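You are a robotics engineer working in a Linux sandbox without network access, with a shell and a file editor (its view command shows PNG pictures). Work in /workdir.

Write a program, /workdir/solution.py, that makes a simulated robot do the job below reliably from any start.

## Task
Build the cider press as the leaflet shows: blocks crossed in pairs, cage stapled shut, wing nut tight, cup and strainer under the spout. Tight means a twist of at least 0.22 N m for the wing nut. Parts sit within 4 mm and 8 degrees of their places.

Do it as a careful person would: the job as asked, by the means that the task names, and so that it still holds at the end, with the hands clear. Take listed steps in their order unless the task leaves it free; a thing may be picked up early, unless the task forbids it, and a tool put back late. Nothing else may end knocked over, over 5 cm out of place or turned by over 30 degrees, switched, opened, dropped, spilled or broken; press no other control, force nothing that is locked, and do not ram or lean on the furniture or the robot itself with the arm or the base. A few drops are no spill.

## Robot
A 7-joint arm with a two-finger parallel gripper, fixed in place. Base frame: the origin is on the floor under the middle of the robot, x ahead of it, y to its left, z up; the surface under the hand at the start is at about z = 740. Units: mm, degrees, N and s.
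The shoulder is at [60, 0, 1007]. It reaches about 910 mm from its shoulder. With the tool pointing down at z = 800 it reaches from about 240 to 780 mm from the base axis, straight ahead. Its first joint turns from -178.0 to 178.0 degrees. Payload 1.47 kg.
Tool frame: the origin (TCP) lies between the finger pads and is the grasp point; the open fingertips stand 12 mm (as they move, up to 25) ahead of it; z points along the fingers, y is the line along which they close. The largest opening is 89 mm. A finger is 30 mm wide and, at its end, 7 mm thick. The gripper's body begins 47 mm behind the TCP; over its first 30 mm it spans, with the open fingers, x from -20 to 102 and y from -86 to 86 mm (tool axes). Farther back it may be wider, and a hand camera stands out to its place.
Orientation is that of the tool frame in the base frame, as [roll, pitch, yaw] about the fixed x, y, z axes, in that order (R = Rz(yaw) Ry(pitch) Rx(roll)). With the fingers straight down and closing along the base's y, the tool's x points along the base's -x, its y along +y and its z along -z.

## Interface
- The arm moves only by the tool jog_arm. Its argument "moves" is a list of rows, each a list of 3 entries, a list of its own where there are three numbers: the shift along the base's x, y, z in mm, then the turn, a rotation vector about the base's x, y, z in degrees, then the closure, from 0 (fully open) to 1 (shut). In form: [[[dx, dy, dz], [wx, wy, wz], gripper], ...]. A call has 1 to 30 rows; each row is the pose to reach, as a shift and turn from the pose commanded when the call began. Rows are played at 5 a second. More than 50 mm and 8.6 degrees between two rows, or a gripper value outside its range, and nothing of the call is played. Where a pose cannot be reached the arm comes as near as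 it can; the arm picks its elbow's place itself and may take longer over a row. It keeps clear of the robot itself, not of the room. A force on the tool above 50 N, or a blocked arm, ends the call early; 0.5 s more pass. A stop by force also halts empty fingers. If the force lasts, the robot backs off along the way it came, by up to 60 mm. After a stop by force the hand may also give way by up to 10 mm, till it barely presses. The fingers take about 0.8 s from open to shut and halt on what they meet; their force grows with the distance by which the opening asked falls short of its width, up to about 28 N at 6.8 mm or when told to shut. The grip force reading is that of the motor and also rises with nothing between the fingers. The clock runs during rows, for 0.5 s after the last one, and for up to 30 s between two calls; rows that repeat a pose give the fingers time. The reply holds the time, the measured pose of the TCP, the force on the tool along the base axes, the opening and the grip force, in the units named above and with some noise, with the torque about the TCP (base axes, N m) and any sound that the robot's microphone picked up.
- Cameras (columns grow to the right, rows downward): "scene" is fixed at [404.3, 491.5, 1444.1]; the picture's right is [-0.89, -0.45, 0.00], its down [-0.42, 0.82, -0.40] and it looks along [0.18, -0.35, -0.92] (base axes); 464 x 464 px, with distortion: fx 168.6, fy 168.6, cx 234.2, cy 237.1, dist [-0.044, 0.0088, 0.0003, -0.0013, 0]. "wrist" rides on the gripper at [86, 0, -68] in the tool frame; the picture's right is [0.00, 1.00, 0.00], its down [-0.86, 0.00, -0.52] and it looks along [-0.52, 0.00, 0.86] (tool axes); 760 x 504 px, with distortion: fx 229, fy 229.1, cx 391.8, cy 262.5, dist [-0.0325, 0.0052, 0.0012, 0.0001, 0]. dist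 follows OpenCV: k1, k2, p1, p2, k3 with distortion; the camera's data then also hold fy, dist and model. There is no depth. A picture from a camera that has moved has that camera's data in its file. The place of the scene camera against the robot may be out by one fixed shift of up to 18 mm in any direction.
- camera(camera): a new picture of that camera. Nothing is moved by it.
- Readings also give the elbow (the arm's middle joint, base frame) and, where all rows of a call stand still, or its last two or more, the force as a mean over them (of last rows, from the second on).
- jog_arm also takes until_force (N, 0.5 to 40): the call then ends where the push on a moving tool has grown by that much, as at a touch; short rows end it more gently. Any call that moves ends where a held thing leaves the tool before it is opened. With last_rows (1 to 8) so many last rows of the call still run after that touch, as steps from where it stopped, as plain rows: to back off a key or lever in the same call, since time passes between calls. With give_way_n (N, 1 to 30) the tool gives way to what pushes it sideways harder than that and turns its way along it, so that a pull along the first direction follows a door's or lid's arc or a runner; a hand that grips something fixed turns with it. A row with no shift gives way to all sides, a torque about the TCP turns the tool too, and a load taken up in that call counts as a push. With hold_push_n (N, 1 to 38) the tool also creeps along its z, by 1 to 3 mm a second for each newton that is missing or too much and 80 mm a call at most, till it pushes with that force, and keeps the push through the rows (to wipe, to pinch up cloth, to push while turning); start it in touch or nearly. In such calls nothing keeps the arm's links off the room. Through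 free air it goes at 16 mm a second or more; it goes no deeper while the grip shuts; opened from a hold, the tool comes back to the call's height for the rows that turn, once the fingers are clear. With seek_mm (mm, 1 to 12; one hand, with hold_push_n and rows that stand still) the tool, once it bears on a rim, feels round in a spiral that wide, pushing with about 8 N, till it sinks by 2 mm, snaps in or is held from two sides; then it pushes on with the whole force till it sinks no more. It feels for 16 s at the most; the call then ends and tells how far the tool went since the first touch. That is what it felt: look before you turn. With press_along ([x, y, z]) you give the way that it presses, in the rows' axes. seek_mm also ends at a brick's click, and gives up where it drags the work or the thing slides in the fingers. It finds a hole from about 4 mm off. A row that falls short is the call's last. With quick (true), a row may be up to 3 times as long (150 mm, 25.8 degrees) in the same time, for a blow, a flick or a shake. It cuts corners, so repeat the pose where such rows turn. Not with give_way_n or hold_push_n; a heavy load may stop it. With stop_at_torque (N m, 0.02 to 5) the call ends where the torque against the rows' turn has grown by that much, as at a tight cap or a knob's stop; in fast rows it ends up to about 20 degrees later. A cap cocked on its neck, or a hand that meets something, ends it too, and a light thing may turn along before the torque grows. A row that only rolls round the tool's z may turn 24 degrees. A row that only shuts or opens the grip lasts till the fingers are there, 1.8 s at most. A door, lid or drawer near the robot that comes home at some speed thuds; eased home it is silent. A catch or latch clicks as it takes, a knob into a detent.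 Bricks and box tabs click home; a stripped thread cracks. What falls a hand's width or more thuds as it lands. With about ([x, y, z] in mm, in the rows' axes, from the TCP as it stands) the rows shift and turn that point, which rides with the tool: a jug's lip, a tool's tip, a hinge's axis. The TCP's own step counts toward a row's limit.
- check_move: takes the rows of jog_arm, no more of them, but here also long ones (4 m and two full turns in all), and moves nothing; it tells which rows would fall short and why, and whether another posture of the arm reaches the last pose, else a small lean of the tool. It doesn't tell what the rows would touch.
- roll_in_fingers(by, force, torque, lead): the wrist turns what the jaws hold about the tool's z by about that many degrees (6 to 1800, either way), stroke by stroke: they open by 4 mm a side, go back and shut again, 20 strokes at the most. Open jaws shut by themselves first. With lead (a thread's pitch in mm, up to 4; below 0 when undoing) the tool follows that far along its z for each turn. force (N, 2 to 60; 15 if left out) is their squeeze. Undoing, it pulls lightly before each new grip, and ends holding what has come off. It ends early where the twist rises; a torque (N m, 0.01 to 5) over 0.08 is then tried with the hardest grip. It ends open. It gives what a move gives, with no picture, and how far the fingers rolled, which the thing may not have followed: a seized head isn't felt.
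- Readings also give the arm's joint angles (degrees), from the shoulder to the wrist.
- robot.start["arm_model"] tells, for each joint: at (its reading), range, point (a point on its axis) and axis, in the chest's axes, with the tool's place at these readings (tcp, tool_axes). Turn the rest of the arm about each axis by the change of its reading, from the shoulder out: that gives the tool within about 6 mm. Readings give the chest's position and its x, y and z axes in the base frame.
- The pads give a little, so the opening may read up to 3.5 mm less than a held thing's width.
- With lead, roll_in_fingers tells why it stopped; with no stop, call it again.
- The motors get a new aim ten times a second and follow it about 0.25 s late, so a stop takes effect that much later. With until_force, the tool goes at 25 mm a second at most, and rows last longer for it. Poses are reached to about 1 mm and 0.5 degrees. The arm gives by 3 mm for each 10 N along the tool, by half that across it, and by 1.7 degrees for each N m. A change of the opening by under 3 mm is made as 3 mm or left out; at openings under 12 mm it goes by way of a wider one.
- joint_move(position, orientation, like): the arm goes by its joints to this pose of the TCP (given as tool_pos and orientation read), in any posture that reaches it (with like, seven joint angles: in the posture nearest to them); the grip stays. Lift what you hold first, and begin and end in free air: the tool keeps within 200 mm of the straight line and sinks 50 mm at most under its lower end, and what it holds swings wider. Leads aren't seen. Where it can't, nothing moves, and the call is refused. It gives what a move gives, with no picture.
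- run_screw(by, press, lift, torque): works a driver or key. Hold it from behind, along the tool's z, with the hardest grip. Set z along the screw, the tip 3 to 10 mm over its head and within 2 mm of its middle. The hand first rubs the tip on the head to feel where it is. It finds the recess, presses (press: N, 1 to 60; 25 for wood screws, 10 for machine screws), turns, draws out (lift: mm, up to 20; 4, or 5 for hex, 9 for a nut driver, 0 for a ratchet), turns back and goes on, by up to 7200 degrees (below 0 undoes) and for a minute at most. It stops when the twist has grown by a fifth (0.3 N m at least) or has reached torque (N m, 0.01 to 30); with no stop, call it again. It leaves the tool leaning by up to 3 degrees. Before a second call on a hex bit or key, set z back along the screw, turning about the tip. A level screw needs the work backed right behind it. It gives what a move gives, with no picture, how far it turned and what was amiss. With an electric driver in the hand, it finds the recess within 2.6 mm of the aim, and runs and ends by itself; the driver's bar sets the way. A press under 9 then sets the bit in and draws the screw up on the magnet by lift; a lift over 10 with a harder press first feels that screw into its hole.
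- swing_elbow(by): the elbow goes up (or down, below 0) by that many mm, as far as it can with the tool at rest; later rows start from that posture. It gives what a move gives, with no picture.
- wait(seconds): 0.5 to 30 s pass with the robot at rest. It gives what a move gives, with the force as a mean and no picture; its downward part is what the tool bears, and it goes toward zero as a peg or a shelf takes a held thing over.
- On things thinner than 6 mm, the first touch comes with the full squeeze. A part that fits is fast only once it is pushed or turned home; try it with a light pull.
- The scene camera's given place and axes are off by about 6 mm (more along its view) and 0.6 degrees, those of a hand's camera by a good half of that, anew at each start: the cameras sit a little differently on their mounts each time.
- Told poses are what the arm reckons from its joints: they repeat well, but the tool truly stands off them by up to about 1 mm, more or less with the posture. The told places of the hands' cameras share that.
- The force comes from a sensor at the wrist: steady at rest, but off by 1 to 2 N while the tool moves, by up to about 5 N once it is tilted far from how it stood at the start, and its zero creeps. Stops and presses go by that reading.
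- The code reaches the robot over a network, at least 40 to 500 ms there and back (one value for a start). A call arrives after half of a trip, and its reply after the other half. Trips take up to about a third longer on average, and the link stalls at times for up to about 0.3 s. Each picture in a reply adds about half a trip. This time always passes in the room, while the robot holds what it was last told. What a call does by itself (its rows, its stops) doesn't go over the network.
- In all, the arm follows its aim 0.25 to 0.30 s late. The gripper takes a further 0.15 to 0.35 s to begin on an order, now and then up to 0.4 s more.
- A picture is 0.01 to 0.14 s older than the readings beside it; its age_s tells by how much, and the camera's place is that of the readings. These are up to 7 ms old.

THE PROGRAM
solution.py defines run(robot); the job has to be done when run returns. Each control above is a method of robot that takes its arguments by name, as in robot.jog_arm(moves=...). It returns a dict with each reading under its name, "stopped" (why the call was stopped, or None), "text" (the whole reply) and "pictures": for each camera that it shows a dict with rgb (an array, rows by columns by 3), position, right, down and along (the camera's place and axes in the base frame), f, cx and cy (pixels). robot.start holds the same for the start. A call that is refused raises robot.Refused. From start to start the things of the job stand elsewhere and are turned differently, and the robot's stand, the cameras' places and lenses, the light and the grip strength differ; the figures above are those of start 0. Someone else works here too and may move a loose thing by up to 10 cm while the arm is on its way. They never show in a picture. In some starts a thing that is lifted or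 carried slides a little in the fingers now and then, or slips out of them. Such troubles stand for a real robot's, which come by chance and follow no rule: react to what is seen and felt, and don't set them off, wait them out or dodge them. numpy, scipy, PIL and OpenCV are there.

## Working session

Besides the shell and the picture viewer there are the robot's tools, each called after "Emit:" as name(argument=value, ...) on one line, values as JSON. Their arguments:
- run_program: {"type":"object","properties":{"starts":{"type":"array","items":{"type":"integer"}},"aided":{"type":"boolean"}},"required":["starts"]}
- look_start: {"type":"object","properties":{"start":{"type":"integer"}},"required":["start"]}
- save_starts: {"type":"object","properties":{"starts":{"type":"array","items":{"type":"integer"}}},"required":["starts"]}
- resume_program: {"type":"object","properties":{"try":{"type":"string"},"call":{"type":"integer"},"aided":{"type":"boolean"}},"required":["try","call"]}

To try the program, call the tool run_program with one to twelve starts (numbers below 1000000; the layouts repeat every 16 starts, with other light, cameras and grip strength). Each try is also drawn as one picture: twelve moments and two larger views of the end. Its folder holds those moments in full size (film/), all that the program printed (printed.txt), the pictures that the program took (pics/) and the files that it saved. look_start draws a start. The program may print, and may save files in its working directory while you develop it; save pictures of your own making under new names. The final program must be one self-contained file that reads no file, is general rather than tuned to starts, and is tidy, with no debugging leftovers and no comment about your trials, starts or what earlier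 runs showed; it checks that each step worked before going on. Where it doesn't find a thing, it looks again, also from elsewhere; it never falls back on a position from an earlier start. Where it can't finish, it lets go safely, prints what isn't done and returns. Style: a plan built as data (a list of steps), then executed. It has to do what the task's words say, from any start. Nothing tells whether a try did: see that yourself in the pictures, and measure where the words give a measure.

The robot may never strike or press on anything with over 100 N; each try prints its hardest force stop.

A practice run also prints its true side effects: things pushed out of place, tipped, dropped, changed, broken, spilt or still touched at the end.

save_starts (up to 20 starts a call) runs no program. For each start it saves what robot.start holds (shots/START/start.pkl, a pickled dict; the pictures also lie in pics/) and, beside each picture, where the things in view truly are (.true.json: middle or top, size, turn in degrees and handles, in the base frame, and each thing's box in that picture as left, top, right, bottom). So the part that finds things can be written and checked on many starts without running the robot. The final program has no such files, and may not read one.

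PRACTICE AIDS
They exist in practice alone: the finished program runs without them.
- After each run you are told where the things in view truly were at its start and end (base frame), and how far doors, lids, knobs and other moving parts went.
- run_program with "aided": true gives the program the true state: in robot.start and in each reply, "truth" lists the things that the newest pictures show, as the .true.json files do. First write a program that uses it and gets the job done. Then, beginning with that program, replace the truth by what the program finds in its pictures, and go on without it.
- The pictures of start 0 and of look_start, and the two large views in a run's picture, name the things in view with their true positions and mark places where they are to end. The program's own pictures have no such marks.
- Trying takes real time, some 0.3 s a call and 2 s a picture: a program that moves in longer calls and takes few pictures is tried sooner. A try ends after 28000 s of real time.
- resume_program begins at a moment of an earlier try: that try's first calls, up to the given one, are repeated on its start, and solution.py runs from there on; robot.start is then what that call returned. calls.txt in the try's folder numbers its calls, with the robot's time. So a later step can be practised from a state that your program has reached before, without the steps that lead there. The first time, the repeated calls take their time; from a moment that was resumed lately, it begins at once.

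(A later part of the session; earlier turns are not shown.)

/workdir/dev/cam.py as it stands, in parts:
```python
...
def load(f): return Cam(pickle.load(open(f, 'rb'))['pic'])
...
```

```bash
cd /workdir && cat src/10_geometry.py src/20_hand.py src/25_parts.py
```

```text
from dataclasses import dataclass, field
from functools import lru_cache

import cv2
import numpy as np
from scipy import fft
from scipy.spatial import ConvexHull
from scipy.spatial.transform import Rotation

# ------------------------------------------------------------------ geometry

UP = np.array([0.0, 0.0, 1.0])


def shift(x=0.0, y=0.0, z=0.0):
    pose = np.eye(4)
    pose[:3, 3] = x, y, z
    return pose


def turn(x=0.0, y=0.0, z=0.0):
    """The pose of a rotation vector, in degrees."""
    pose = np.eye(4)
    pose[:3, :3] = cv2.Rodrigues(np.radians([float(x), float(y), float(z)]))[0]
    return pose


def inverse(pose):
    back = np.eye(4)
    back[:3, :3] = pose[:3, :3].T
    back[:3, 3] = -pose[:3, :3].T @ pose[:3, 3]
    return back


def apply(pose, points):
    return np.asarray(points, float) @ pose[:3, :3].T + pose[:3, 3]


def unit(vectors):
    return vectors / np.maximum(np.linalg.norm(vectors, axis=-1, keepdims=True), 1e-9)


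def wrap(degrees):
    return (degrees + 180.0) % 360.0 - 180.0


def yaw_of(pose):
    return np.degrees(np.arctan2(pose[1, 0], pose[0, 0]))


def between(start, end):
    """Shift and rotation vector, in the base's axes, from one pose to another."""
    spin = Rotation.from_matrix(end[:3, :3] @ start[:3, :3].T).as_rotvec(degrees=True)
    return end[:3, 3] - start[:3, 3], spin


def apart(start, end):
    """Distance and angle between two poses."""
    return tuple(np.linalg.norm(part) for part in between(start, end))


def moved(pose, by, spin=(0, 0, 0)):
    """A pose shifted, and turned about its own origin, in the base's axes."""
    return shift(*(pose[:3, 3] + by)) @ turn(*spin) @ shift(*-pose[:3, 3]) @ pose


def arc(radius, first=0.0, last=360.0, count=25):
    angles = np.radians(np.linspace(first, last, count))
    return radius * np.c_[np.cos(angles), np.sin(angles)]


def at_height(outline, z):
    return np.c_[outline, np.full(len(outline), float(z))]


class Shape:
    """A rigid thing: convex solids, which hide and obstruct, and the edges that a picture shows."""

    def __init__(self):
        self.hulls, self.rounds = [], []
        self.edge_points, self.edge_ways = np.zeros((0, 3)), np.zeros((0, 3))
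        self.planes, self.first_plane = np.zeros((0, 4)), []

    def solid(self, corners, at=np.eye(4)):
        corners = apply(at, corners)
        faces = ConvexHull(corners).equations
        faces = faces[np.unique(faces.round(3) + 0.0, axis=0, return_index=True)[1]]
        self.hulls.append(corners)
        self.first_plane.append(len(self.planes))
        self.planes = np.vstack([self.planes, faces])
        self.corners = np.vstack(self.hulls)
        self.middle = (self.corners.min(0) + self.corners.max(0)) / 2
        self.radius = np.linalg.norm(self.corners - self.middle, axis=1).max()
        return self

    def path(self, corners, at=np.eye(4), spacing=3.0):
        corners = apply(at, corners)
        for a, b in zip(corners[:-1], corners[1:]):
            count = max(1, int(np.linalg.norm(b - a) / spacing + 0.37))
            self.edge_points = np.vstack([self.edge_points, a + np.outer((np.arange(count) + 0.5) / count, b - a)])
            self.edge_ways = np.vstack([self.edge_ways, np.tile(unit(b - a), (count, 1))])
        return self

    def circle(self, radius, z, at=np.eye(4), first=0.0, last=360.0):
        count = max(16, int(np.radians(last - first) * radius / 3.0))
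        rim = at_height(arc(radius, first, last, 2 * count + 1)[1::2], z)
        self.edge_points = np.vstack([self.edge_points, apply(at, rim)])
        self.edge_ways = np.vstack([self.edge_ways, unit(np.cross(UP, rim)) @ at[:3, :3].T])
        return self

    def prism(self, outline, z0, z1, at=np.eye(4), edges=True):
        low, high = at_height(outline, z0), at_height(outline, z1)
        if edges:
            for corners in [np.vstack([low, low[:1]]), np.vstack([high, high[:1]]), *zip(low, high)]:
                self.path(corners, at)
        return self.solid(np.vstack([low, high]), at)

    def box(self, x0, x1, y0, y1, z0, z1, at=np.eye(4), edges=True):
        return self.prism([(x0, y0), (x1, y0), (x1, y1), (x0, y1)], z0, z1, at, edges)

    def drum(self, radius, z0, z1, at=np.eye(4), rims=True, sides=True):
        if rims:
            self.circle(radius, z0, at).circle(radius, z1, at)
        if sides:
            heights = np.linspace(z0, z1, max(3, int((z1 - z0) / 2.6)))[1:-1]
            self.rounds.append((apply(at, np.outer(heights, UP)), at[:3, 2], radius))
        return self.prism(arc(radius, count=13 if radius < 10 else 25)[:-1], z0, z1, at, edges=False)

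    def edges(self, eye):
        """Points on the edges and outlines that an eye there may see, and their directions."""
        points, ways = [self.edge_points], [self.edge_ways]
        for line, axis, radius in self.rounds:
            toward = eye - line[0] - axis * ((eye - line[0]) @ axis)
            sine = radius / max(np.linalg.norm(toward), 1e-6)
            if sine < 0.8:
                for side in (-1, 1):
                    out = sine * unit(toward) + side * np.sqrt(1 - sine ** 2) * np.cross(axis, unit(toward))
                    points.append(line + radius * out)
                    ways.append(np.tile(axis, (len(line), 1)))
        return np.vstack(points), np.vstack(ways)

    def distance(self, points):
        """How far, at least, each point lies outside."""
        heights = points @ self.planes[:, :3].T + self.planes[:, 3]
        return np.maximum.reduceat(heights, self.first_plane, axis=1).min(1)

    def hides(self, eye, points, grow=-0.35):
        """Which points the solids, grown by that much, hide from the eye."""
        start = points @ self.planes[:, :3].T + self.planes[:, 3] - grow
        rate = unit(eye - points) @ self.planes[:, :3].T
        cross = -start / np.where(np.abs(rate) < 1e-9, 1e-9, rate)
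        entering = rate <= -1e-9
        enter = np.maximum.reduceat(np.where(entering, cross, 0.0), self.first_plane, axis=1)
        leave = np.minimum.reduceat(np.where(entering, np.inf, cross), self.first_plane, axis=1)
        leave = np.minimum(leave, np.linalg.norm(eye - points, axis=1)[:, None])
        return (leave > np.maximum(enter, 0.0) + 0.05).any(1)


# ------------------------------------------------------------------ the hand

OPEN = 88.8


def tip_of(gap):
    """How far the fingertips stand ahead of the TCP at an opening."""
    return np.sqrt(55.0 ** 2 - (gap / 2 - 9.0) ** 2) - 29.9


def hand_shape(gap):
    """Fingers, linkage and body at an opening, in the tool's frame."""
    return _hand_shape(int(round(gap)))


@lru_cache(maxsize=None)
def _hand_shape(gap):
    half, tip, hand = gap / 2, tip_of(gap), Shape()
    for at in (np.eye(4), turn(z=180)):
        hand.box(-15.5, 15.5, half, half + 7, tip - 39, tip, at, edges=False)
        hand.box(-13, 13, half + 4, half + 12, tip - 44, tip - 11, at, edges=False)
        knuckle = [(half + 33, tip - 58), (half + 33, tip - 68), (half + 5, tip - 50)]
        for rest in ([(half + 5, tip - 36), (half + 17, tip - 38)], [(48, -97), (14, -76)]):
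            hand.solid([(x, y, z) for x in (-13, 13) for y, z in knuckle + rest], at)
    return hand.solid([(x * a, y * b, z) for a in (-1, 1) for b in (-1, 1) for x, y, z in (
        (20, 40, -47), (15, 50, -49), (26, 44, -56), (20, 54, -60), (30, 30, -77), (22, 54, -90),
        (34, 20, -110), (38, 12, -150), (20, 47, -145))])


def skin(corners, spacing):
    """Points all over the surface of a convex solid."""
    points = []
    for a, b, c in corners[ConvexHull(corners).simplices]:
        count = int(max(np.linalg.norm([b - a, c - a, c - b], axis=1)) / (spacing / 2)) + 1
        points += [a + (i * (b - a) + j * (c - a)) / count for i in range(count + 1) for j in range(count + 1 - i)]
    points = np.vstack([corners, points])
    thinned = np.unique(np.floor(points / spacing), axis=0, return_index=True)[1]
    return np.vstack([corners, points[thinned]])


@lru_cache(maxsize=None)
def _hand_skin(gap):
    rear = Shape().box(-58, -30, -16, 16, -123, -85, edges=False)
    rear.solid([(x, y, z) for y in (-22, 22) for x, z in ((104, -56), (120, -84), (112, -102), (84, -106), (66, -78))])
    rear.solid([(x, y, z) for y in (-10, 10) for x, z in ((76, -86), (86, -100), (30, -132), (30, -112))])
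    rear.drum(39, -190, -150).box(-11, 11, -56, -30, -184, -162, edges=False)
    hulls = _hand_shape(gap).hulls
    pads, links = hulls[0:8:4], hulls[1:4] + hulls[5:]
    return (np.vstack([skin(hull, 5.0) for hull in pads]),
            np.vstack([skin(hull, 9.0) for hull in links + rear.hulls]))


def hand_skin(gap):
    """Points on the two pads, and on all the rest of the hand with its camera and boxes."""
    return _hand_skin(int(round(gap)))


# ----------------------------------------------------------------- the things
# Each shape stands on z = 0 as it lies on the table. The press's x axis runs from the spindle to the spout.

TABLE = 740.0
BOARD, FLOOR, SPINDLE_TOP, CUP_X = 16.0, 103.3, 247.4, 131.8
LUG_X, LUG_Y, LUG_TOP = 12.0, 91.0, 86.0
REST_TOP = 32.3
LYING = shift(z=6) @ turn(x=90)     # a staple on its side, from the frame in which its legs point down
LEG = 25.0


def press_shape():
    press = Shape().box(-110.3, 173.7, -107, 107, 0, BOARD).drum(98.8, 99, FLOOR, rims=False, sides=False)
    for radius, z in ((98.8, 114.3), (93.6, 114.3), (93.6, FLOOR), (98.8, 99)):
        press.circle(radius, z, first=10, last=350)
    for angle in range(15, 360, 15):
        press.box(93.6, 98.3, -12.6, 12.6, 99, 114.3, turn(z=angle), edges=False)
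    for side in (1, -1):
        press.box(-2, 2, side * 71.3, side * 87.4, FLOOR, 116)
        press.box(98.8, 117.2, side * 11.3, side * 14.7, 99.5, 112.3)
        press.box(-13, 13, -3.5, 3.5, BOARD, BOARD + 8, shift(CUP_X - 11, side * 31.5) @ turn(z=side * 18), edges=False)
    press.box(93.6, 117.2, -11.3, 11.3, 99.5, FLOOR, edges=False)
    press.drum(6.7, FLOOR, SPINDLE_TOP - 5, rims=False).drum(4, SPINDLE_TOP - 5, SPINDLE_TOP, rims=False, sides=False)
    press.circle(4, SPINDLE_TOP).circle(27.1, BOARD, shift(CUP_X)).circle(23.8, BOARD, shift(CUP_X))
    for angle in (60, 180, 300):
        press.drum(6.5, BOARD, 99, turn(z=angle) @ shift(88.7), rims=False)
    return press


def cage_shape():
    cage = Shape()
    for stave in range(8):
        cage.box(70.7, 78.3, -11.15, 11.15, 0, 94, turn(z=(stave - 3.5) * 22.12))
    for z0, z1 in ((14, 30), (70, 86)):
        cage.circle(80.5, z0, first=-84, last=84).circle(80.5, z1, first=-84, last=84)
        for angle in range(-77, 78, 14):
            cage.box(78.3, 80, -9.8, 9.8, z0, z1, turn(z=angle), edges=False)
    for side in (1, -1):
        at = shift(LUG_X, side * LUG_Y)
        cage.drum(7.3, 69, LUG_TOP, at).circle(3.3, LUG_TOP, at)
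    return cage


def moon_shape():
    moon = Shape().box(24.2, 43.4, -42.6, 42.6, 12, 26).prism(arc(65.6, -76, 76, 13), 0, 12, edges=False)
    for side in (1, -1):
        moon.prism([(1, side * 15.5), (1, side * 65.6), (16, side * 63.6), (16, side * 8)], 0, 12, edges=False)
    for z in (0, 12):
        moon.circle(65.6, z, first=-89, last=89).circle(15.5, z, first=-86, last=86)
        moon.path([(1, 15.5, z), (1, 65.6, z)]).path([(1, -15.5, z), (1, -65.6, z)])
    return moon


def nut_shape():
    nut = Shape().drum(14.8, 0, 20).circle(7.6, 20)
    wing = [(13, 2), (21.5, 6.3), (29.7, 20.5), (29.1, 32), (26.8, 35.3), (18.2, 34.1), (13, 20)]
    for angle in (0, 180):
        nut.prism(wing, -3.9, 3.9, turn(z=angle) @ turn(x=90))
    return nut


def staple_shape():
    staple = Shape().box(-17.5, 17.5, -5.5, 5.5, 0.4, 17.6, LYING)
    for side in (1, -1):
        at = LYING @ shift(side * LUG_X)
        staple.drum(1.7, -20, 0, at, rims=False).drum(1.0, -LEG, -20, at, rims=False, sides=False)
    return staple


def cup_shape():
    cup = Shape().drum(27, 0, 54).circle(23.9, 54).circle(27, 43.9).circle(27, 49.5)
    cup.drum(3.5, 14, 41, shift(45.3), rims=False)
    for z in (12.9, 42.8):
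        cup.drum(3.5, 27, 43, shift(z=z) @ turn(y=90), rims=False)
    return cup.path([(29, -3.4, 44), (47, -3.4, 44), (48.8, 0, 44), (47, 3.4, 44), (29, 3.4, 44)], spacing=1.5)


def strainer_shape():
    strainer = Shape().circle(29, 17).circle(26.9, 17).circle(29, 7).circle(19.9, 9).circle(15.9, 2)
    for angle in range(0, 360, 20):
        strainer.box(26.9, 28.6, -5, 5, 7, 17, turn(z=angle), edges=False)
        strainer.box(19.9, 28, -4.4, 4.4, 7, 9, turn(z=angle), edges=False)
    return strainer.drum(17, 0, 2, rims=False, sides=False)


def rest_shape():
    rest = Shape().box(-44.8, 44.8, -29.8, 29.8, 0, REST_TOP)
    for x in (-24, 24):
        for y in (-LUG_X, LUG_X):
            rest.circle(3.5, REST_TOP, shift(x, y))
    return rest


def leaflet_shape():
    """The sheet leans back along its x axis; its foot lies along y."""
    leaflet = Shape().prism([(0, 0), (150, 260), (200, 0)], -210, 210, turn(x=90), edges=False)
    return leaflet.path([(150, -210, 260), (0, -210, 1), (0, 210, 1), (150, 210, 260), (150, -210, 260)], spacing=8)


@dataclass
class Kind:
    """A kind of thing: how many there are, their shape, its turn of symmetry, and where they show which colour."""
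    name: str
    count: int
    shape: Shape
    period: float
    colour: str
    spots: np.ndarray


def spots_along(x0, x1, y, z):
    return at_height(np.c_[np.linspace(x0, x1, 9), np.full(9, y)], z)


KINDS = {kind.name: kind for kind in [
    Kind("press", 1, press_shape(), 360, "red", at_height(arc(50), FLOOR)),
    Kind("leaflet", 1, leaflet_shape(), 360, "pale", at_height([(3, y) for y in range(-200, 201, 25)], 5)),
    Kind("cage half", 2, cage_shape(), 360, "wood", at_height(arc(74.5, -77.4, 77.4, 8), 94)),
    Kind("drain disc", 1, Shape().drum(67.8, 0, 10).drum(13.8, 10, 24).circle(7.9, 24), 0, "wood",
         at_height(arc(50), 10)),
    Kind("half-moon board", 2, moon_shape(), 360, "wood", at_height(arc(55, -80, 80, 12), 12)),
    Kind("staple rest", 1, rest_shape(), 180, "wood", spots_along(-35, 35, 0, REST_TOP)),
    Kind("pressure plate", 1, Shape().drum(43.8, 0, 6).drum(15.7, 6, 18).circle(8, 18), 0, "red",
         at_height(arc(32), 6)),
    Kind("cup", 1, cup_shape(), 360, "pale", at_height(arc(25.5), 54)),
    Kind("block", 6, Shape().box(-49.7, 49.7, -10.85, 10.85, 0, 20), 180, "wood", spots_along(-42, 42, 0, 20)),
    Kind("strainer", 1, strainer_shape(), 0, "grey", at_height(arc(23), 9)),
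    Kind("washer", 1, Shape().drum(17.6, 0, 5).circle(8.4, 5), 0, "brass", at_height(arc(13), 5)),
    Kind("wing nut", 1, nut_shape(), 180, "dark",
         np.vstack([at_height(arc(11, count=9), 20), [(22, 0, 34), (-22, 0, 34)]])),
    Kind("staple", 2, staple_shape(), 360, "brass", spots_along(-13, 13, -9, 12)),
]}
WASHER_STAND = 8.2      # the washer lies that high, round a peg


@dataclass(eq=False)
class Thing:
    kind: Kind
    pose: np.ndarray
    built: bool = False
    trouble: int = 0

    @property
    def body(self):
        return self.kind.shape, self.pose

    @property
    def middle(self):
        return apply(self.pose, self.kind.shape.middle)
```

```bash
cd /workdir && cat src/30_vision.py src/40_arm.py dev/x_survey.py dev/cam.py
```

```text
# -------------------------------------------------------------------- vision

def told_camera(picture):
    """The pose of a picture's camera as the robot tells it."""
    pose = shift(*picture["position"])
    axes = np.array([picture["right"], picture["down"], picture["along"]], float)
    pose[:3, :3] = Rotation.from_matrix(axes.T).as_matrix()
    return pose


class View:
    """A picture of the hand's camera, with the poses of camera and tool and the opening of the jaws."""

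    def __init__(self, picture, camera, tool, gap):
        self.rgb = np.ascontiguousarray(picture["rgb"])
        self.smooth = cv2.GaussianBlur(self.rgb.astype(np.float32), (0, 0), 0.6)
        self.camera, self.tool, self.gap = camera, tool, gap
        self.focus = np.array([picture["f"], picture.get("fy", picture["f"])], float)
        self.centre = np.array([picture["cx"], picture["cy"]], float) - 0.5
        self.warp = np.array(picture.get("dist", np.zeros(5)), float)

    @property
    def eye(self):
        return self.camera[:3, 3]

    def project(self, points):
        """Pixels of points; those behind or far beside the camera land outside the picture."""
        local = apply(inverse(self.camera), points)
        depth = np.maximum(local[..., 2], 1e-3)
        x, y = np.clip(local[..., 0] / depth, -3, 3), np.clip(local[..., 1] / depth, -3, 3)
        k1, k2, p1, p2, k3 = self.warp
        r2 = x * x + y * y
        gain = 1 + r2 * (k1 + r2 * (k2 + r2 * k3))
        bent = [x * gain + 2 * p1 * x * y + p2 * (r2 + 2 * x * x), y * gain + p1 * (r2 + 2 * y * y) + 2 * p2 * x * y]
        return np.stack(bent, -1) * self.focus + self.centre

    def bearings(self, pixels):
        """Unit rays through pixels, in the camera's axes."""
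        bent = ((np.asarray(pixels, float) - self.centre) / self.focus).reshape(-1, 1, 2)
        flat = cv2.undistortPoints(bent, np.eye(3), self.warp).reshape(-1, 2)
        return unit(at_height(flat, 1.0))

    def sample(self, pixels, image=None):
        pixels = pixels.astype(np.float32)
        return cv2.remap(self.smooth if image is None else image, pixels[..., 0], pixels[..., 1], cv2.INTER_LINEAR,
                         borderMode=cv2.BORDER_REPLICATE)

    def in_frame(self, pixels, margin=4):
        return ((pixels >= margin) & (pixels < np.array(self.rgb.shape[1::-1]) - margin)).all(-1)

    def shows(self, points, things=()):
        """Which points lie in the picture, hidden neither by the hand nor by these (shape, pose) things."""
        free = self.in_frame(self.project(points))
        for shape, pose, grow in [(hand_shape(self.gap), self.tool, 1.2)] + [(*thing, -0.35) for thing in things]:
            if free.any():
                back = inverse(pose)
                free[free] = ~shape.hides(apply(back, self.eye), apply(back, points[free]), grow)
        return free

    def across(self, points, ways):
        """Pixels of edge points, and unit steps in the picture across their edges."""
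        pixels = self.project(points)
        along = unit(self.project(points + 0.1 * ways) - pixels)
        return pixels, np.c_[-along[:, 1], along[:, 0]]

    def steepness(self, pixels, normals, reach):
        """Offsets across each edge, the colour's slope at them, and the brightness round about."""
        offsets = np.arange(-reach - 1.0, reach + 1.01, 0.5)
        line = pixels[:, None] + offsets[:, None] * normals[:, None]
        along = np.c_[normals[:, 1], -normals[:, 0]][:, None]
        colours = (self.sample(line - along) + self.sample(line) + self.sample(line + along)) / 3
        slope = np.linalg.norm(colours[:, 2:] - colours[:, :-2], axis=2)
        return offsets[1:-1], slope, colours.mean((1, 2))[:, None] + 40.0

    def nearest_edges(self, pixels, normals, reach):
        """For each point: how far across lies the likeliest edge of the picture, and how clear that is (0 to 1)."""
        offsets, slope, light = self.steepness(pixels, normals, reach)
        before, here, after = slope[:, :-2], slope[:, 1:-1], slope[:, 2:]
        clear = np.where((here >= before) & (here > after), np.clip((here - 2.5) / light / 0.1, 0, 1), 0.0)
        merit = clear * (here / light) ** 0.25 * np.exp(-(offsets[1:-1] / (0.6 * reach + 0.4)) ** 2)
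        best = np.arange(len(pixels)), merit.argmax(1)
        fine = 0.25 * (before - after)[best] / np.minimum((before + after - 2 * here)[best], -1e-6)
        return offsets[1:-1][best[1]] + np.clip(fine, -0.25, 0.25), clear[best]


def visible_edges(shape, pose, view, others):
    """The edge points of a shape that a view shows, and their directions, in the shape's axes."""
    points, ways = shape.edges(apply(inverse(pose), view.eye))
    placed = apply(pose, points)
    end_on = np.abs((unit(placed - view.eye) * (ways @ pose[:3, :3].T)).sum(1)) > 0.97
    keep = view.shows(placed, [(shape, pose), *others]) & ~end_on
    return points[keep], ways[keep]


def fit(shape, guess, views, leeway, others=(), reaches=(6, 4, 3, 2, 2, 1.5, 1.5), in_hand=False):
    """Fits a shape's edges to pictures. Gives the pose and the share of its edges that the pictures bear out.

    leeway: how far the guess may be off, in x, y, z (mm) and about them (degrees).
    in_hand: the guess and the result are in the tool's frame.
    """
    pose, support = guess, 0.0
    frames = [view.tool if in_hand else np.eye(4) for view in views]
    stiffness = 1.0 / np.maximum(leeway, 1e-3) ** 2
    for step, reach in enumerate(reaches):
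        if step % 3 == 0:
            seen = [visible_edges(shape, frame @ pose, view, others) for view, frame in zip(views, frames)]
        rows, misses, weights = [], [], []
        for view, frame, (points, ways) in zip(views, frames, seen):
            if len(points) < 8:
                continue
            local = apply(pose, points)
            placed = apply(frame, local)
            pixels, normals = view.across(placed, ways @ (frame @ pose)[:3, :3].T)
            miss, clear = view.nearest_edges(pixels, normals, reach)
            rates = np.stack([((view.project(placed + 0.1 * axis) - pixels) * normals).sum(1) / 0.1
                              for axis in frame[:3, :3].T], 1)
            rows.append(np.c_[rates, np.radians(np.cross(local - pose[:3, 3], rates))])
            misses.append(miss)
            weights.append(clear)
        if not rows:
            return guess, 0.0
        rows, misses, weights = np.vstack(rows), np.concatenate(misses), np.concatenate(weights)
        support = np.mean(np.minimum(2 * weights, 1) * (np.abs(misses) < 0.9))
        strayed, change = np.concatenate(between(guess, pose)), np.zeros(6)
        for _ in range(4):
            trust = 0.5 * weights / (1 + ((misses - rows @ change) / (0.3 * reach)) ** 2)
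            change = np.linalg.solve(rows.T * trust @ rows + np.diag(stiffness),
                                     rows.T * trust @ misses - stiffness * strayed)
        pose = moved(pose, change[:3], change[3:])
    return pose, support


# ------------------------------------------------------------------- the arm

def tool_down(yaw, lean=0.0):
    """Fingers down with the camera toward yaw; a lean tips the hand's back toward the camera's side."""
    return turn(z=yaw) @ turn(y=lean) @ turn(x=180)


def pose_of(reading):
    pose = shift(*reading["tool_pos"])
    pose[:3, :3] = Rotation.from_euler("xyz", reading["orientation"], degrees=True).as_matrix()
    return pose


class Joints:
    """The arm's kinematics, for many postures at a time."""

    def __init__(self, start):
        model = start["arm_model"]
        chest = shift(*start["chest position"])
        chest[:3, :3] = Rotation.from_matrix(np.array(start["chest axes"], float).T).as_matrix()
        self.at, self.limits = np.array(model["at"], float), np.array(model["range"], float)
        self.points, self.axes = apply(chest, model["point"]), unit(np.array(model["axis"]) @ chest[:3, :3].T)
        self.tool = shift(*model["tcp"])
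        self.tool[:3, :3] = Rotation.from_matrix(np.array(model["tool_axes"], float).T).as_matrix()
        self.tool = chest @ self.tool
        self.shoulder = self.points[0]

    def forward(self, angles):
        """The tool's poses, and a point on and the direction of each joint's axis."""
        chain = np.tile(np.eye(4), (len(angles), 1, 1))
        points, axes = np.zeros((2, len(angles), 7, 3))
        for joint, (point, axis) in enumerate(zip(self.points, self.axes)):
            points[:, joint] = chain[:, :3, :3] @ point + chain[:, :3, 3]
            axes[:, joint] = chain[:, :3, :3] @ axis
            link = np.tile(np.eye(4), (len(angles), 1, 1))
            link[:, :3, :3] = Rotation.from_rotvec(np.outer(angles[:, joint] - self.at[joint], axis),
                                                   degrees=True).as_matrix()
            link[:, :3, 3] = point - link[:, :3, :3] @ point
            chain = chain @ link
        return chain @ self.tool, points, axes

    def solve(self, poses, near=None):
        """Postures for these poses, with the elbow up or near given ones, and which of them reach."""
        poses = np.asarray(poses)
        out = poses[:, :3, 3] - self.shoulder
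        heading = np.degrees(np.arctan2(out[:, 1], out[:, 0]))
        angles = np.tile([0.0, 15, 0, 100, 0, 65, 0], (len(poses), 1))
        angles[:, 0] = heading
        angles[:, 6] = wrap(heading - np.degrees(np.arctan2(-poses[:, 0, 1], poses[:, 1, 1])) - 180)
        if near is not None:
            angles = np.array(near, float)
        low, high = self.limits[:, 0] + 4, self.limits[:, 1] - 4
        low[3], low[6], high[6] = 34.0, -400.0, 400.0
        freedom = np.array([1, 1, 0.04, 1, 1, 1, 1])
        for _ in range(30):
            tools, points, axes = self.forward(angles)
            spin = Rotation.from_matrix(poses[:, :3, :3] @ tools[:, :3, :3].transpose(0, 2, 1)).as_rotvec()
            miss = np.c_[poses[:, :3, 3] - tools[:, :3, 3], 300 * spin]
            if np.abs(miss).max() < 0.05:
                break
            rates = np.concatenate([np.cross(axes, tools[:, None, :3, 3] - points), 300 * axes], 2) * freedom[:, None]
            pull = np.linalg.solve(rates.transpose(0, 2, 1) @ rates + 30 * np.eye(6), miss[..., None])
            step = np.degrees((rates @ pull)[..., 0]) * freedom
            angles = np.clip(angles + step * np.minimum(1, 25 / (np.abs(step).max(1, keepdims=True) + 1e-9)), low, high)
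        if near is None:
            angles[:, 6] = wrap(angles[:, 6])
        return angles, (np.abs(miss).max(1) < 0.6) & (np.abs(angles[:, 6]) < self.limits[6, 1] - 10)

    @staticmethod
    def strain(angles):
        """How awkward postures are: stretched, folded, or with the wrist far round or nearly straight."""
        def beyond(value, limit, scale):
            return (np.maximum(value - limit, 0) / scale) ** 2
        return (beyond(-angles[:, 3], -50, 10) + beyond(angles[:, 3], 160, 8) + beyond(np.abs(angles[:, 6]), 110, 40)
                + beyond(np.abs(angles[:, 4]), 35, 30) + beyond(np.abs(angles[:, 2]), 3, 10))

    def links(self, angles):
        """Points along forearm and wrist; the links lie within 55 mm of them."""
        _, points, axes = self.forward(angles)
        elbow, wrist, flange = points[:, 3], points[:, 5], points[:, 6]
        behind = wrist - 200 * axes[:, 4]
        spine = [elbow, (elbow + behind) / 2, *(behind + (wrist - behind) * share for share in (0, 0.25, 0.5, 0.75, 1)),
                 flange - 50 * axes[:, 6], flange - 110 * axes[:, 6]]
        return np.stack(spine, 1)


class Arm:
    """Moves the robot and takes the hand camera's pictures."""

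    def __init__(self, robot):
        self.robot, self.reading, self.joints = robot, robot.start, Joints(robot.start)
        self.closure, self.aim = 0.0, pose_of(robot.start)
        self.told_mount = inverse(self.aim) @ told_camera(robot.start["pictures"]["wrist"])
        self.mount = self.told_mount

    @property
    def pose(self):
        return pose_of(self.reading)

    @property
    def gap(self):
        return self.reading["finger_gap"]

    @property
    def angles(self):
        return np.array(self.reading["joint angles"], float)

    def view_of(self, picture):
        tool = told_camera(picture) @ inverse(self.told_mount)
        return View(picture, tool @ self.mount, tool, self.gap)

    def look(self):
        return self.view_of(self.robot.camera(camera="wrist")["pictures"]["wrist"])

    def follow(self, poses, **guards):
        """Plays poses as rows. Tells whether all of them were played."""
        for first in range(0, len(poses), 30):
            rows = [[*(part.tolist() for part in between(self.aim, pose)), self.closure]
                    for pose in poses[first:first + 30]]
            self.reading = self.robot.jog_arm(moves=rows, **guards)
            self.aim = poses[first:first + 30][-1]
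            if self.reading["stopped"] or apart(self.aim, self.pose)[0] > 8:
                self.aim = self.pose
                return False
        return True

    def line(self, *goals, step=35.0, settle=1, **guards):
        """Goes straight from goal to goal, in rows of that length, and slows down before the last."""
        poses, start = [], self.aim
        for goal in goals:
            by, spin = between(start, goal)
            count = max(1, int(np.ceil(max(np.linalg.norm(by) / step, np.linalg.norm(spin) / 7.0))))
            poses += [moved(start, by * share, spin * share) for share in np.arange(1, count + 1) / count]
            start = goal
        return self.follow(poses + poses[-1:] * settle, **guards)

    def swing(self, pose, angles):
        """Goes to a pose by the joints. Tells whether it got there."""
        orientation = Rotation.from_matrix(pose[:3, :3]).as_euler("xyz", degrees=True)
        try:
            self.reading = self.robot.joint_move(position=pose[:3, 3].tolist(), orientation=orientation.tolist(),
                                                 like=angles.tolist())
        except self.robot.Refused:
            return False
        arrived = not self.reading["stopped"] and apart(pose, self.pose)[0] < 8
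        self.aim = pose if arrived else self.pose
        return arrived

    def jaws(self, gap):
        self.closure = float(np.clip((89.6 - gap) / 90.0, 0, 1)) if gap > 0 else 1.0
        self.follow([self.aim] * 3)

import pickle
def run(robot):
    np.set_printoptions(precision=1, suppress=True)
    arm = Arm(robot); pics = [robot.start['pictures']['wrist']]
    out = pose_of(robot.start)
    turned = 35 if robot.start['tool_pos'][:2] == [368.1, 67.9] else 0
    ring = [(a, 560, -22) for a in (-60, -30, 0, 30, 60)] + [(a, 330, -5) for a in (60, 0, -60)]
    for az, r, lean in ring:
        az += turned
        p = shift(60, 0) @ turn(z=az) @ shift(r, 0, 1090) @ tool_down(0, lean)
        q, ok = arm.joints.solve([p]); good = arm.swing(p, q[0])
        if not good or not ok[0]: print('fail', az, r, q, ok)
        pics.append(robot.camera(camera='wrist')['pictures']['wrist'])
    for az, lean in ((100, 25), (-100, 25), (0, 20), (150, -10)):
        p = shift(460, 20, 1075) @ tool_down(az, lean) @ shift(10, 0, 0)
        q, ok = arm.joints.solve([p]); good = arm.swing(p, q[0])
        if not good or not ok[0]: print('fail', az, lean, q, ok)
        pics.append(robot.camera(camera='wrist')['pictures']['wrist'])
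    pickle.dump(dict(pics=pics, start=robot.start), open('survey.pkl', 'wb'))
import numpy as np, cv2, pickle
class Cam:
    def __init__(s, pic):
        s.rgb = np.asarray(pic['rgb']) if 'rgb' in pic else None
        s.c = np.array(pic['position'], float)
        A = np.array([pic['right'], pic['down'], pic['along']], float)
        u, _, vt = np.linalg.svd(A); s.A = u @ vt
        s.K = np.array([[pic['f'], 0, pic['cx']], [0, pic.get('fy', pic['f']), pic['cy']], [0, 0, 1.]])
        s.dist = np.array(pic.get('dist', np.zeros(5)), float)
    def proj(s, P):
        P = np.asarray(P, float); q = (P - s.c) @ s.A.T
        x = q[..., 0]/q[..., 2]; y = q[..., 1]/q[..., 2]
        k1, k2, p1, p2, k3 = s.dist; r2 = x*x + y*y; g = 1 + r2*(k1 + r2*(k2 + r2*k3))
        xd = x*g + 2*p1*x*y + p2*(r2 + 2*x*x); yd = y*g + p1*(r2 + 2*y*y) + 2*p2*x*y
        return np.stack([s.K[0, 0]*xd + s.K[0, 2], s.K[1, 1]*yd + s.K[1, 2]], -1)
    def ray(s, uv):
        uv = np.asarray(uv, float)
        n = cv2.undistortPointsIter(uv.reshape(-1, 1, 2), s.K, s.dist, None, None, (3, 30, 1e-9)).reshape(uv.shape)
        return np.concatenate([n, np.ones(n.shape[:-1] + (1,))], -1) @ s.A
    def at_z(s, uv, z):
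        d = s.ray(uv); return s.c + d*((z - s.c[2])/d[..., 2])[..., None]
    def plane(s, o, ex, ey, w, h, res):
        X, Y = np.meshgrid(np.arange(w)*res, np.arange(h)*res)
        uv = s.proj(np.asarray(o) + X[..., None]*np.asarray(ex) + Y[..., None]*np.asarray(ey)).astype(np.float32)
        return cv2.remap(s.rgb, uv[..., 0], uv[..., 1], cv2.INTER_CUBIC)
def load(f): return Cam(pickle.load(open(f, 'rb'))['pic'])
def tri(cams, uvs):
    M = np.zeros((3, 3)); b = np.zeros(3)
    for c, uv in zip(cams, uvs):
        d = c.ray(uv); d = d/np.linalg.norm(d); Q = np.eye(3) - np.outer(d, d); M += Q; b += Q @ c.c
    return np.linalg.solve(M, b)
from scipy.spatial.transform import Rotation as Rot
def loadc(f):
    c = load(f); x = np.load('/workdir/dev/cal0.npy')
    c.c = c.c + x[:3] @ c.A; c.A = Rot.from_rotvec(x[3:6], degrees=True).as_matrix().T @ c.A
    return c
def gridview(c, o, ex, ey, xr, yr, res, step=10, label=''):
    o, ex, ey = map(lambda v: np.array(v, float), (o, ex, ey))
    w, h = int((xr[1]-xr[0])/res), int((yr[1]-yr[0])/res)
    im = c.plane(o + ex*xr[0] + ey*yr[1], ex, -ey, w, h, res)[..., ::-1].copy()
    ov = im.copy()
    for x in range(int(np.ceil(xr[0]/step))*step, xr[1], step):
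        u = int(round((x-xr[0])/res)); cv2.line(ov, (u, 0), (u, h), (255, 255, 0), 1); cv2.putText(im, str(x), (u+1, h-3), 0, 0.36, (0, 255, 255), 1)
    for y in range(int(np.ceil(yr[0]/step))*step, yr[1], step):
        v = int(round((yr[1]-y)/res)); cv2.line(ov, (0, v), (w, v), (255, 255, 0), 1); cv2.putText(im, str(y), (1, v-2), 0, 0.36, (0, 255, 255), 1)
    im = cv2.addWeighted(im, 0.78, ov, 0.22, 0); cv2.putText(im, label, (30, 14), 0, 0.5, (0, 255, 0), 1)
    return im
def sheet(ims, cols, out='/workdir/view/a.png'):
    h = max(i.shape[0] for i in ims); w = max(i.shape[1] for i in ims)
    ims = [cv2.copyMakeBorder(i, 0, h-i.shape[0], 0, w-i.shape[1], 0) for i in ims]
    while len(ims) % cols: ims.append(np.zeros_like(ims[0]))
    cv2.imwrite(out, np.vstack([np.hstack(ims[i:i+cols]) for i in range(0, len(ims), cols)]))
```

```bash
cd /workdir && ls view && cat shots/0/pics/000_wrist.true.json | head -c 2500; echo; ls shots/0/pics; ls runs/008_start0 runs/008_start0/pics | head -40; cat runs/008_start0/calls.txt | head -8
```

```text
a.png
b.png
cell10.png
cell11.png
cell12.png
cell13.png
cell14.png
cell15.png
cell2.png
cell3.png
cell4.png
cell5.png
cell6.png
cell7.png
cell8.png
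cell9.png
cells0.png
cells1.png
cells2.png
cells3.png
s.png
w0.png
w1.png
w2.png
w3.png
{"time_s": 0.0, "things": [{"name": "drain disc", "centre": [372.0, 309.0, 752.0], "size": [136.0, 136.0, 24.0], "yaw": -131.0, "tilt": 0, "foot_top_z": [740.0, 764.0], "box": [565, 142, 638, 212]}, {"name": "half-moon board", "centre": [335.0, 476.0, 753.0], "size": [65.0, 132.0, 26.0], "yaw": -71.0, "tilt": 0, "foot_top_z": [740.0, 766.0], "box": [666, 121, 724, 192]}, {"name": "half-moon board", "centre": [620.0, 414.0, 753.0], "size": [65.0, 132.0, 26.0], "yaw": -69.0, "tilt": 0, "foot_top_z": [740.0, 766.0], "box": [581, 252, 614, 295]}, {"name": "press block", "centre": [312.0, 597.0, 750.0], "size": [100.0, 22.0, 20.0], "yaw": -106.0, "tilt": 0, "foot_top_z": [740.0, 760.0], "box": [729, 137, 790, 166]}, {"name": "press block", "centre": [610.0, 553.0, 750.0], "size": [100.0, 22.0, 20.0], "yaw": 90.0, "tilt": 0, "foot_top_z": [740.0, 760.0], "box": [626, 271, 673, 281]}, {"name": "press block", "centre": [532.0, 255.0, 750.0], "size": [100.0, 22.0, 20.0], "yaw": 117.0, "tilt": 0, "foot_top_z": [740.0, 760.0], "box": [554, 235, 575, 253]}, {"name": "press block", "centre": [480.0, 608.0, 750.0], "size": [100.0, 22.0, 20.0], "yaw": -95.0, "tilt": 0, "foot_top_z": [740.0, 760.0], "box": [677, 223, 730, 239]}, {"name": "press block", "centre": [556.0, 605.0, 750.0], "size": [100.0, 22.0, 20.0], "yaw": -100.0, "tilt": 0, "foot_top_z": [740.0, 760.0], "box": [658, 250, 705, 266]}, {"name": "press block", "centre": [421.0, 597.0, 750.0], "size": [100.0, 22.0, 20.0], "yaw": -108.0, "tilt": 0, "foot_top_z": [740.0, 760.0], "box": [692, 193, 743, 219]}, {"name": "cage half", "centre": [671.0, 176.0, 787.0], "size": [75.0, 195.0, 94.0], "yaw": -32.0, "tilt": 0, "foot_top_z": [740.0, 834.0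], "box": [483, 281, 553, 328]}, {"name": "cage half", "centre": [502.0, -143.0, 787.0], "size": [75.0, 195.0, 94.0], "yaw": -77.0, "tilt": 0, "foot_top_z": [740.0, 834.0], "box": [364, 197, 409, 286]}, {"name": "cage staple", "centre": [622.0, 20.0, 746.0], "size": [36.0, 12.0, 43.0], "yaw": -90.0, "tilt": 90, "foot_top_z": [740.0, 752.0], "box": [441, 270, 456, 285]}, {"name": "cage staple", "centre": [422.0, -407.0, 746.0], "size": [36.0, 12.0, 43.0], "yaw": 127.0, "tilt": 90, "foot_top_z": [740.0, 752.0], "box": [251, 188, 277, 213]}, {"name": "red pressure plate", "centre": [371.0, -278.0, 749.0], "size": [88.0, 88.0, 18.0], "yaw": 67.0, "tilt": 0, "foot_top_z": [740.0, 758.0], "box": [296, 152, 340, 198]}, {"name": "thrust washer", "centre": [304.0, -382.0, 750.0], "size
000_scene.json
000_scene.png
000_scene.true.json
000_wrist.json
000_wrist.png
000_wrist.true.json
runs/008_start0:
calls.txt
film
film.png
pics
printed.txt
solution.py
survey.pkl

runs/008_start0/pics:
000_scene.json
000_scene.png
000_wrist.json
000_wrist.png
002_wrist.json
002_wrist.png
005_wrist.json
005_wrist.png
007_wrist.json
007_wrist.png
010_wrist.json
010_wrist.png
012_wrist.json
012_wrist.png
014_wrist.json
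014_wrist.png
017_wrist.json
017_wrist.png
019_wrist.json
019_wrist.png
022_wrist.json
022_wrist.png
024_wrist.json
024_wrist.png
027_wrist.json
027_wrist.png
029_wrist.json
029_wrist.png
1 3.4 s joint_move
2 3.5 s camera
3 5.9 s joint_move
4 6.1 s camera
5 8.8 s joint_move
6 9.0 s camera
7 11.1 s joint_move
8 11.3 s camera
```

View /workdir/start0/pics/000_wrist.png

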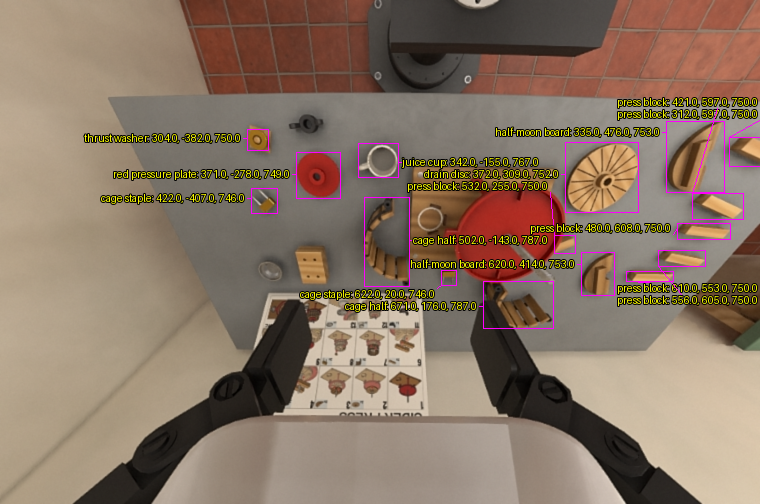

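View /workdir/start0/pics/000_scene.png

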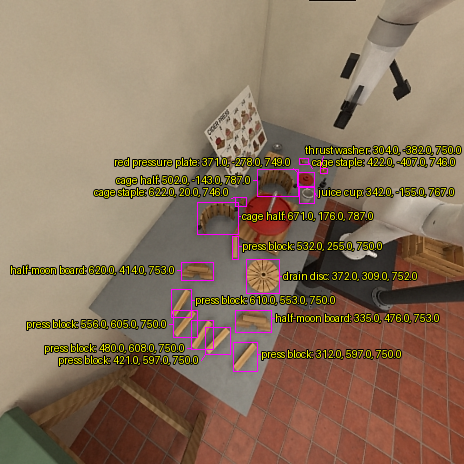

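```bash
cd /workdir && python3 -c "
import cv2
for n in ['cells0','cells1','cells2','cells3','cell2']: print(n, cv2.imread('view/%s.png'%n).shape)
"; python3 -c "
import json
d=json.load(open('shots/0/pics/000_wrist.true.json')); print(d.keys()); print({k:v for k,v in d.items() if k!='things'})"
```

```text
cells0 (1504, 1408, 3)
cells1 (1504, 1408, 3)
cells2 (1504, 1408, 3)
cells3 (752, 1408, 3)
cell2 (752, 704, 3)
dict_keys(['time_s', 'things'])
{'time_s': 0.0}
```

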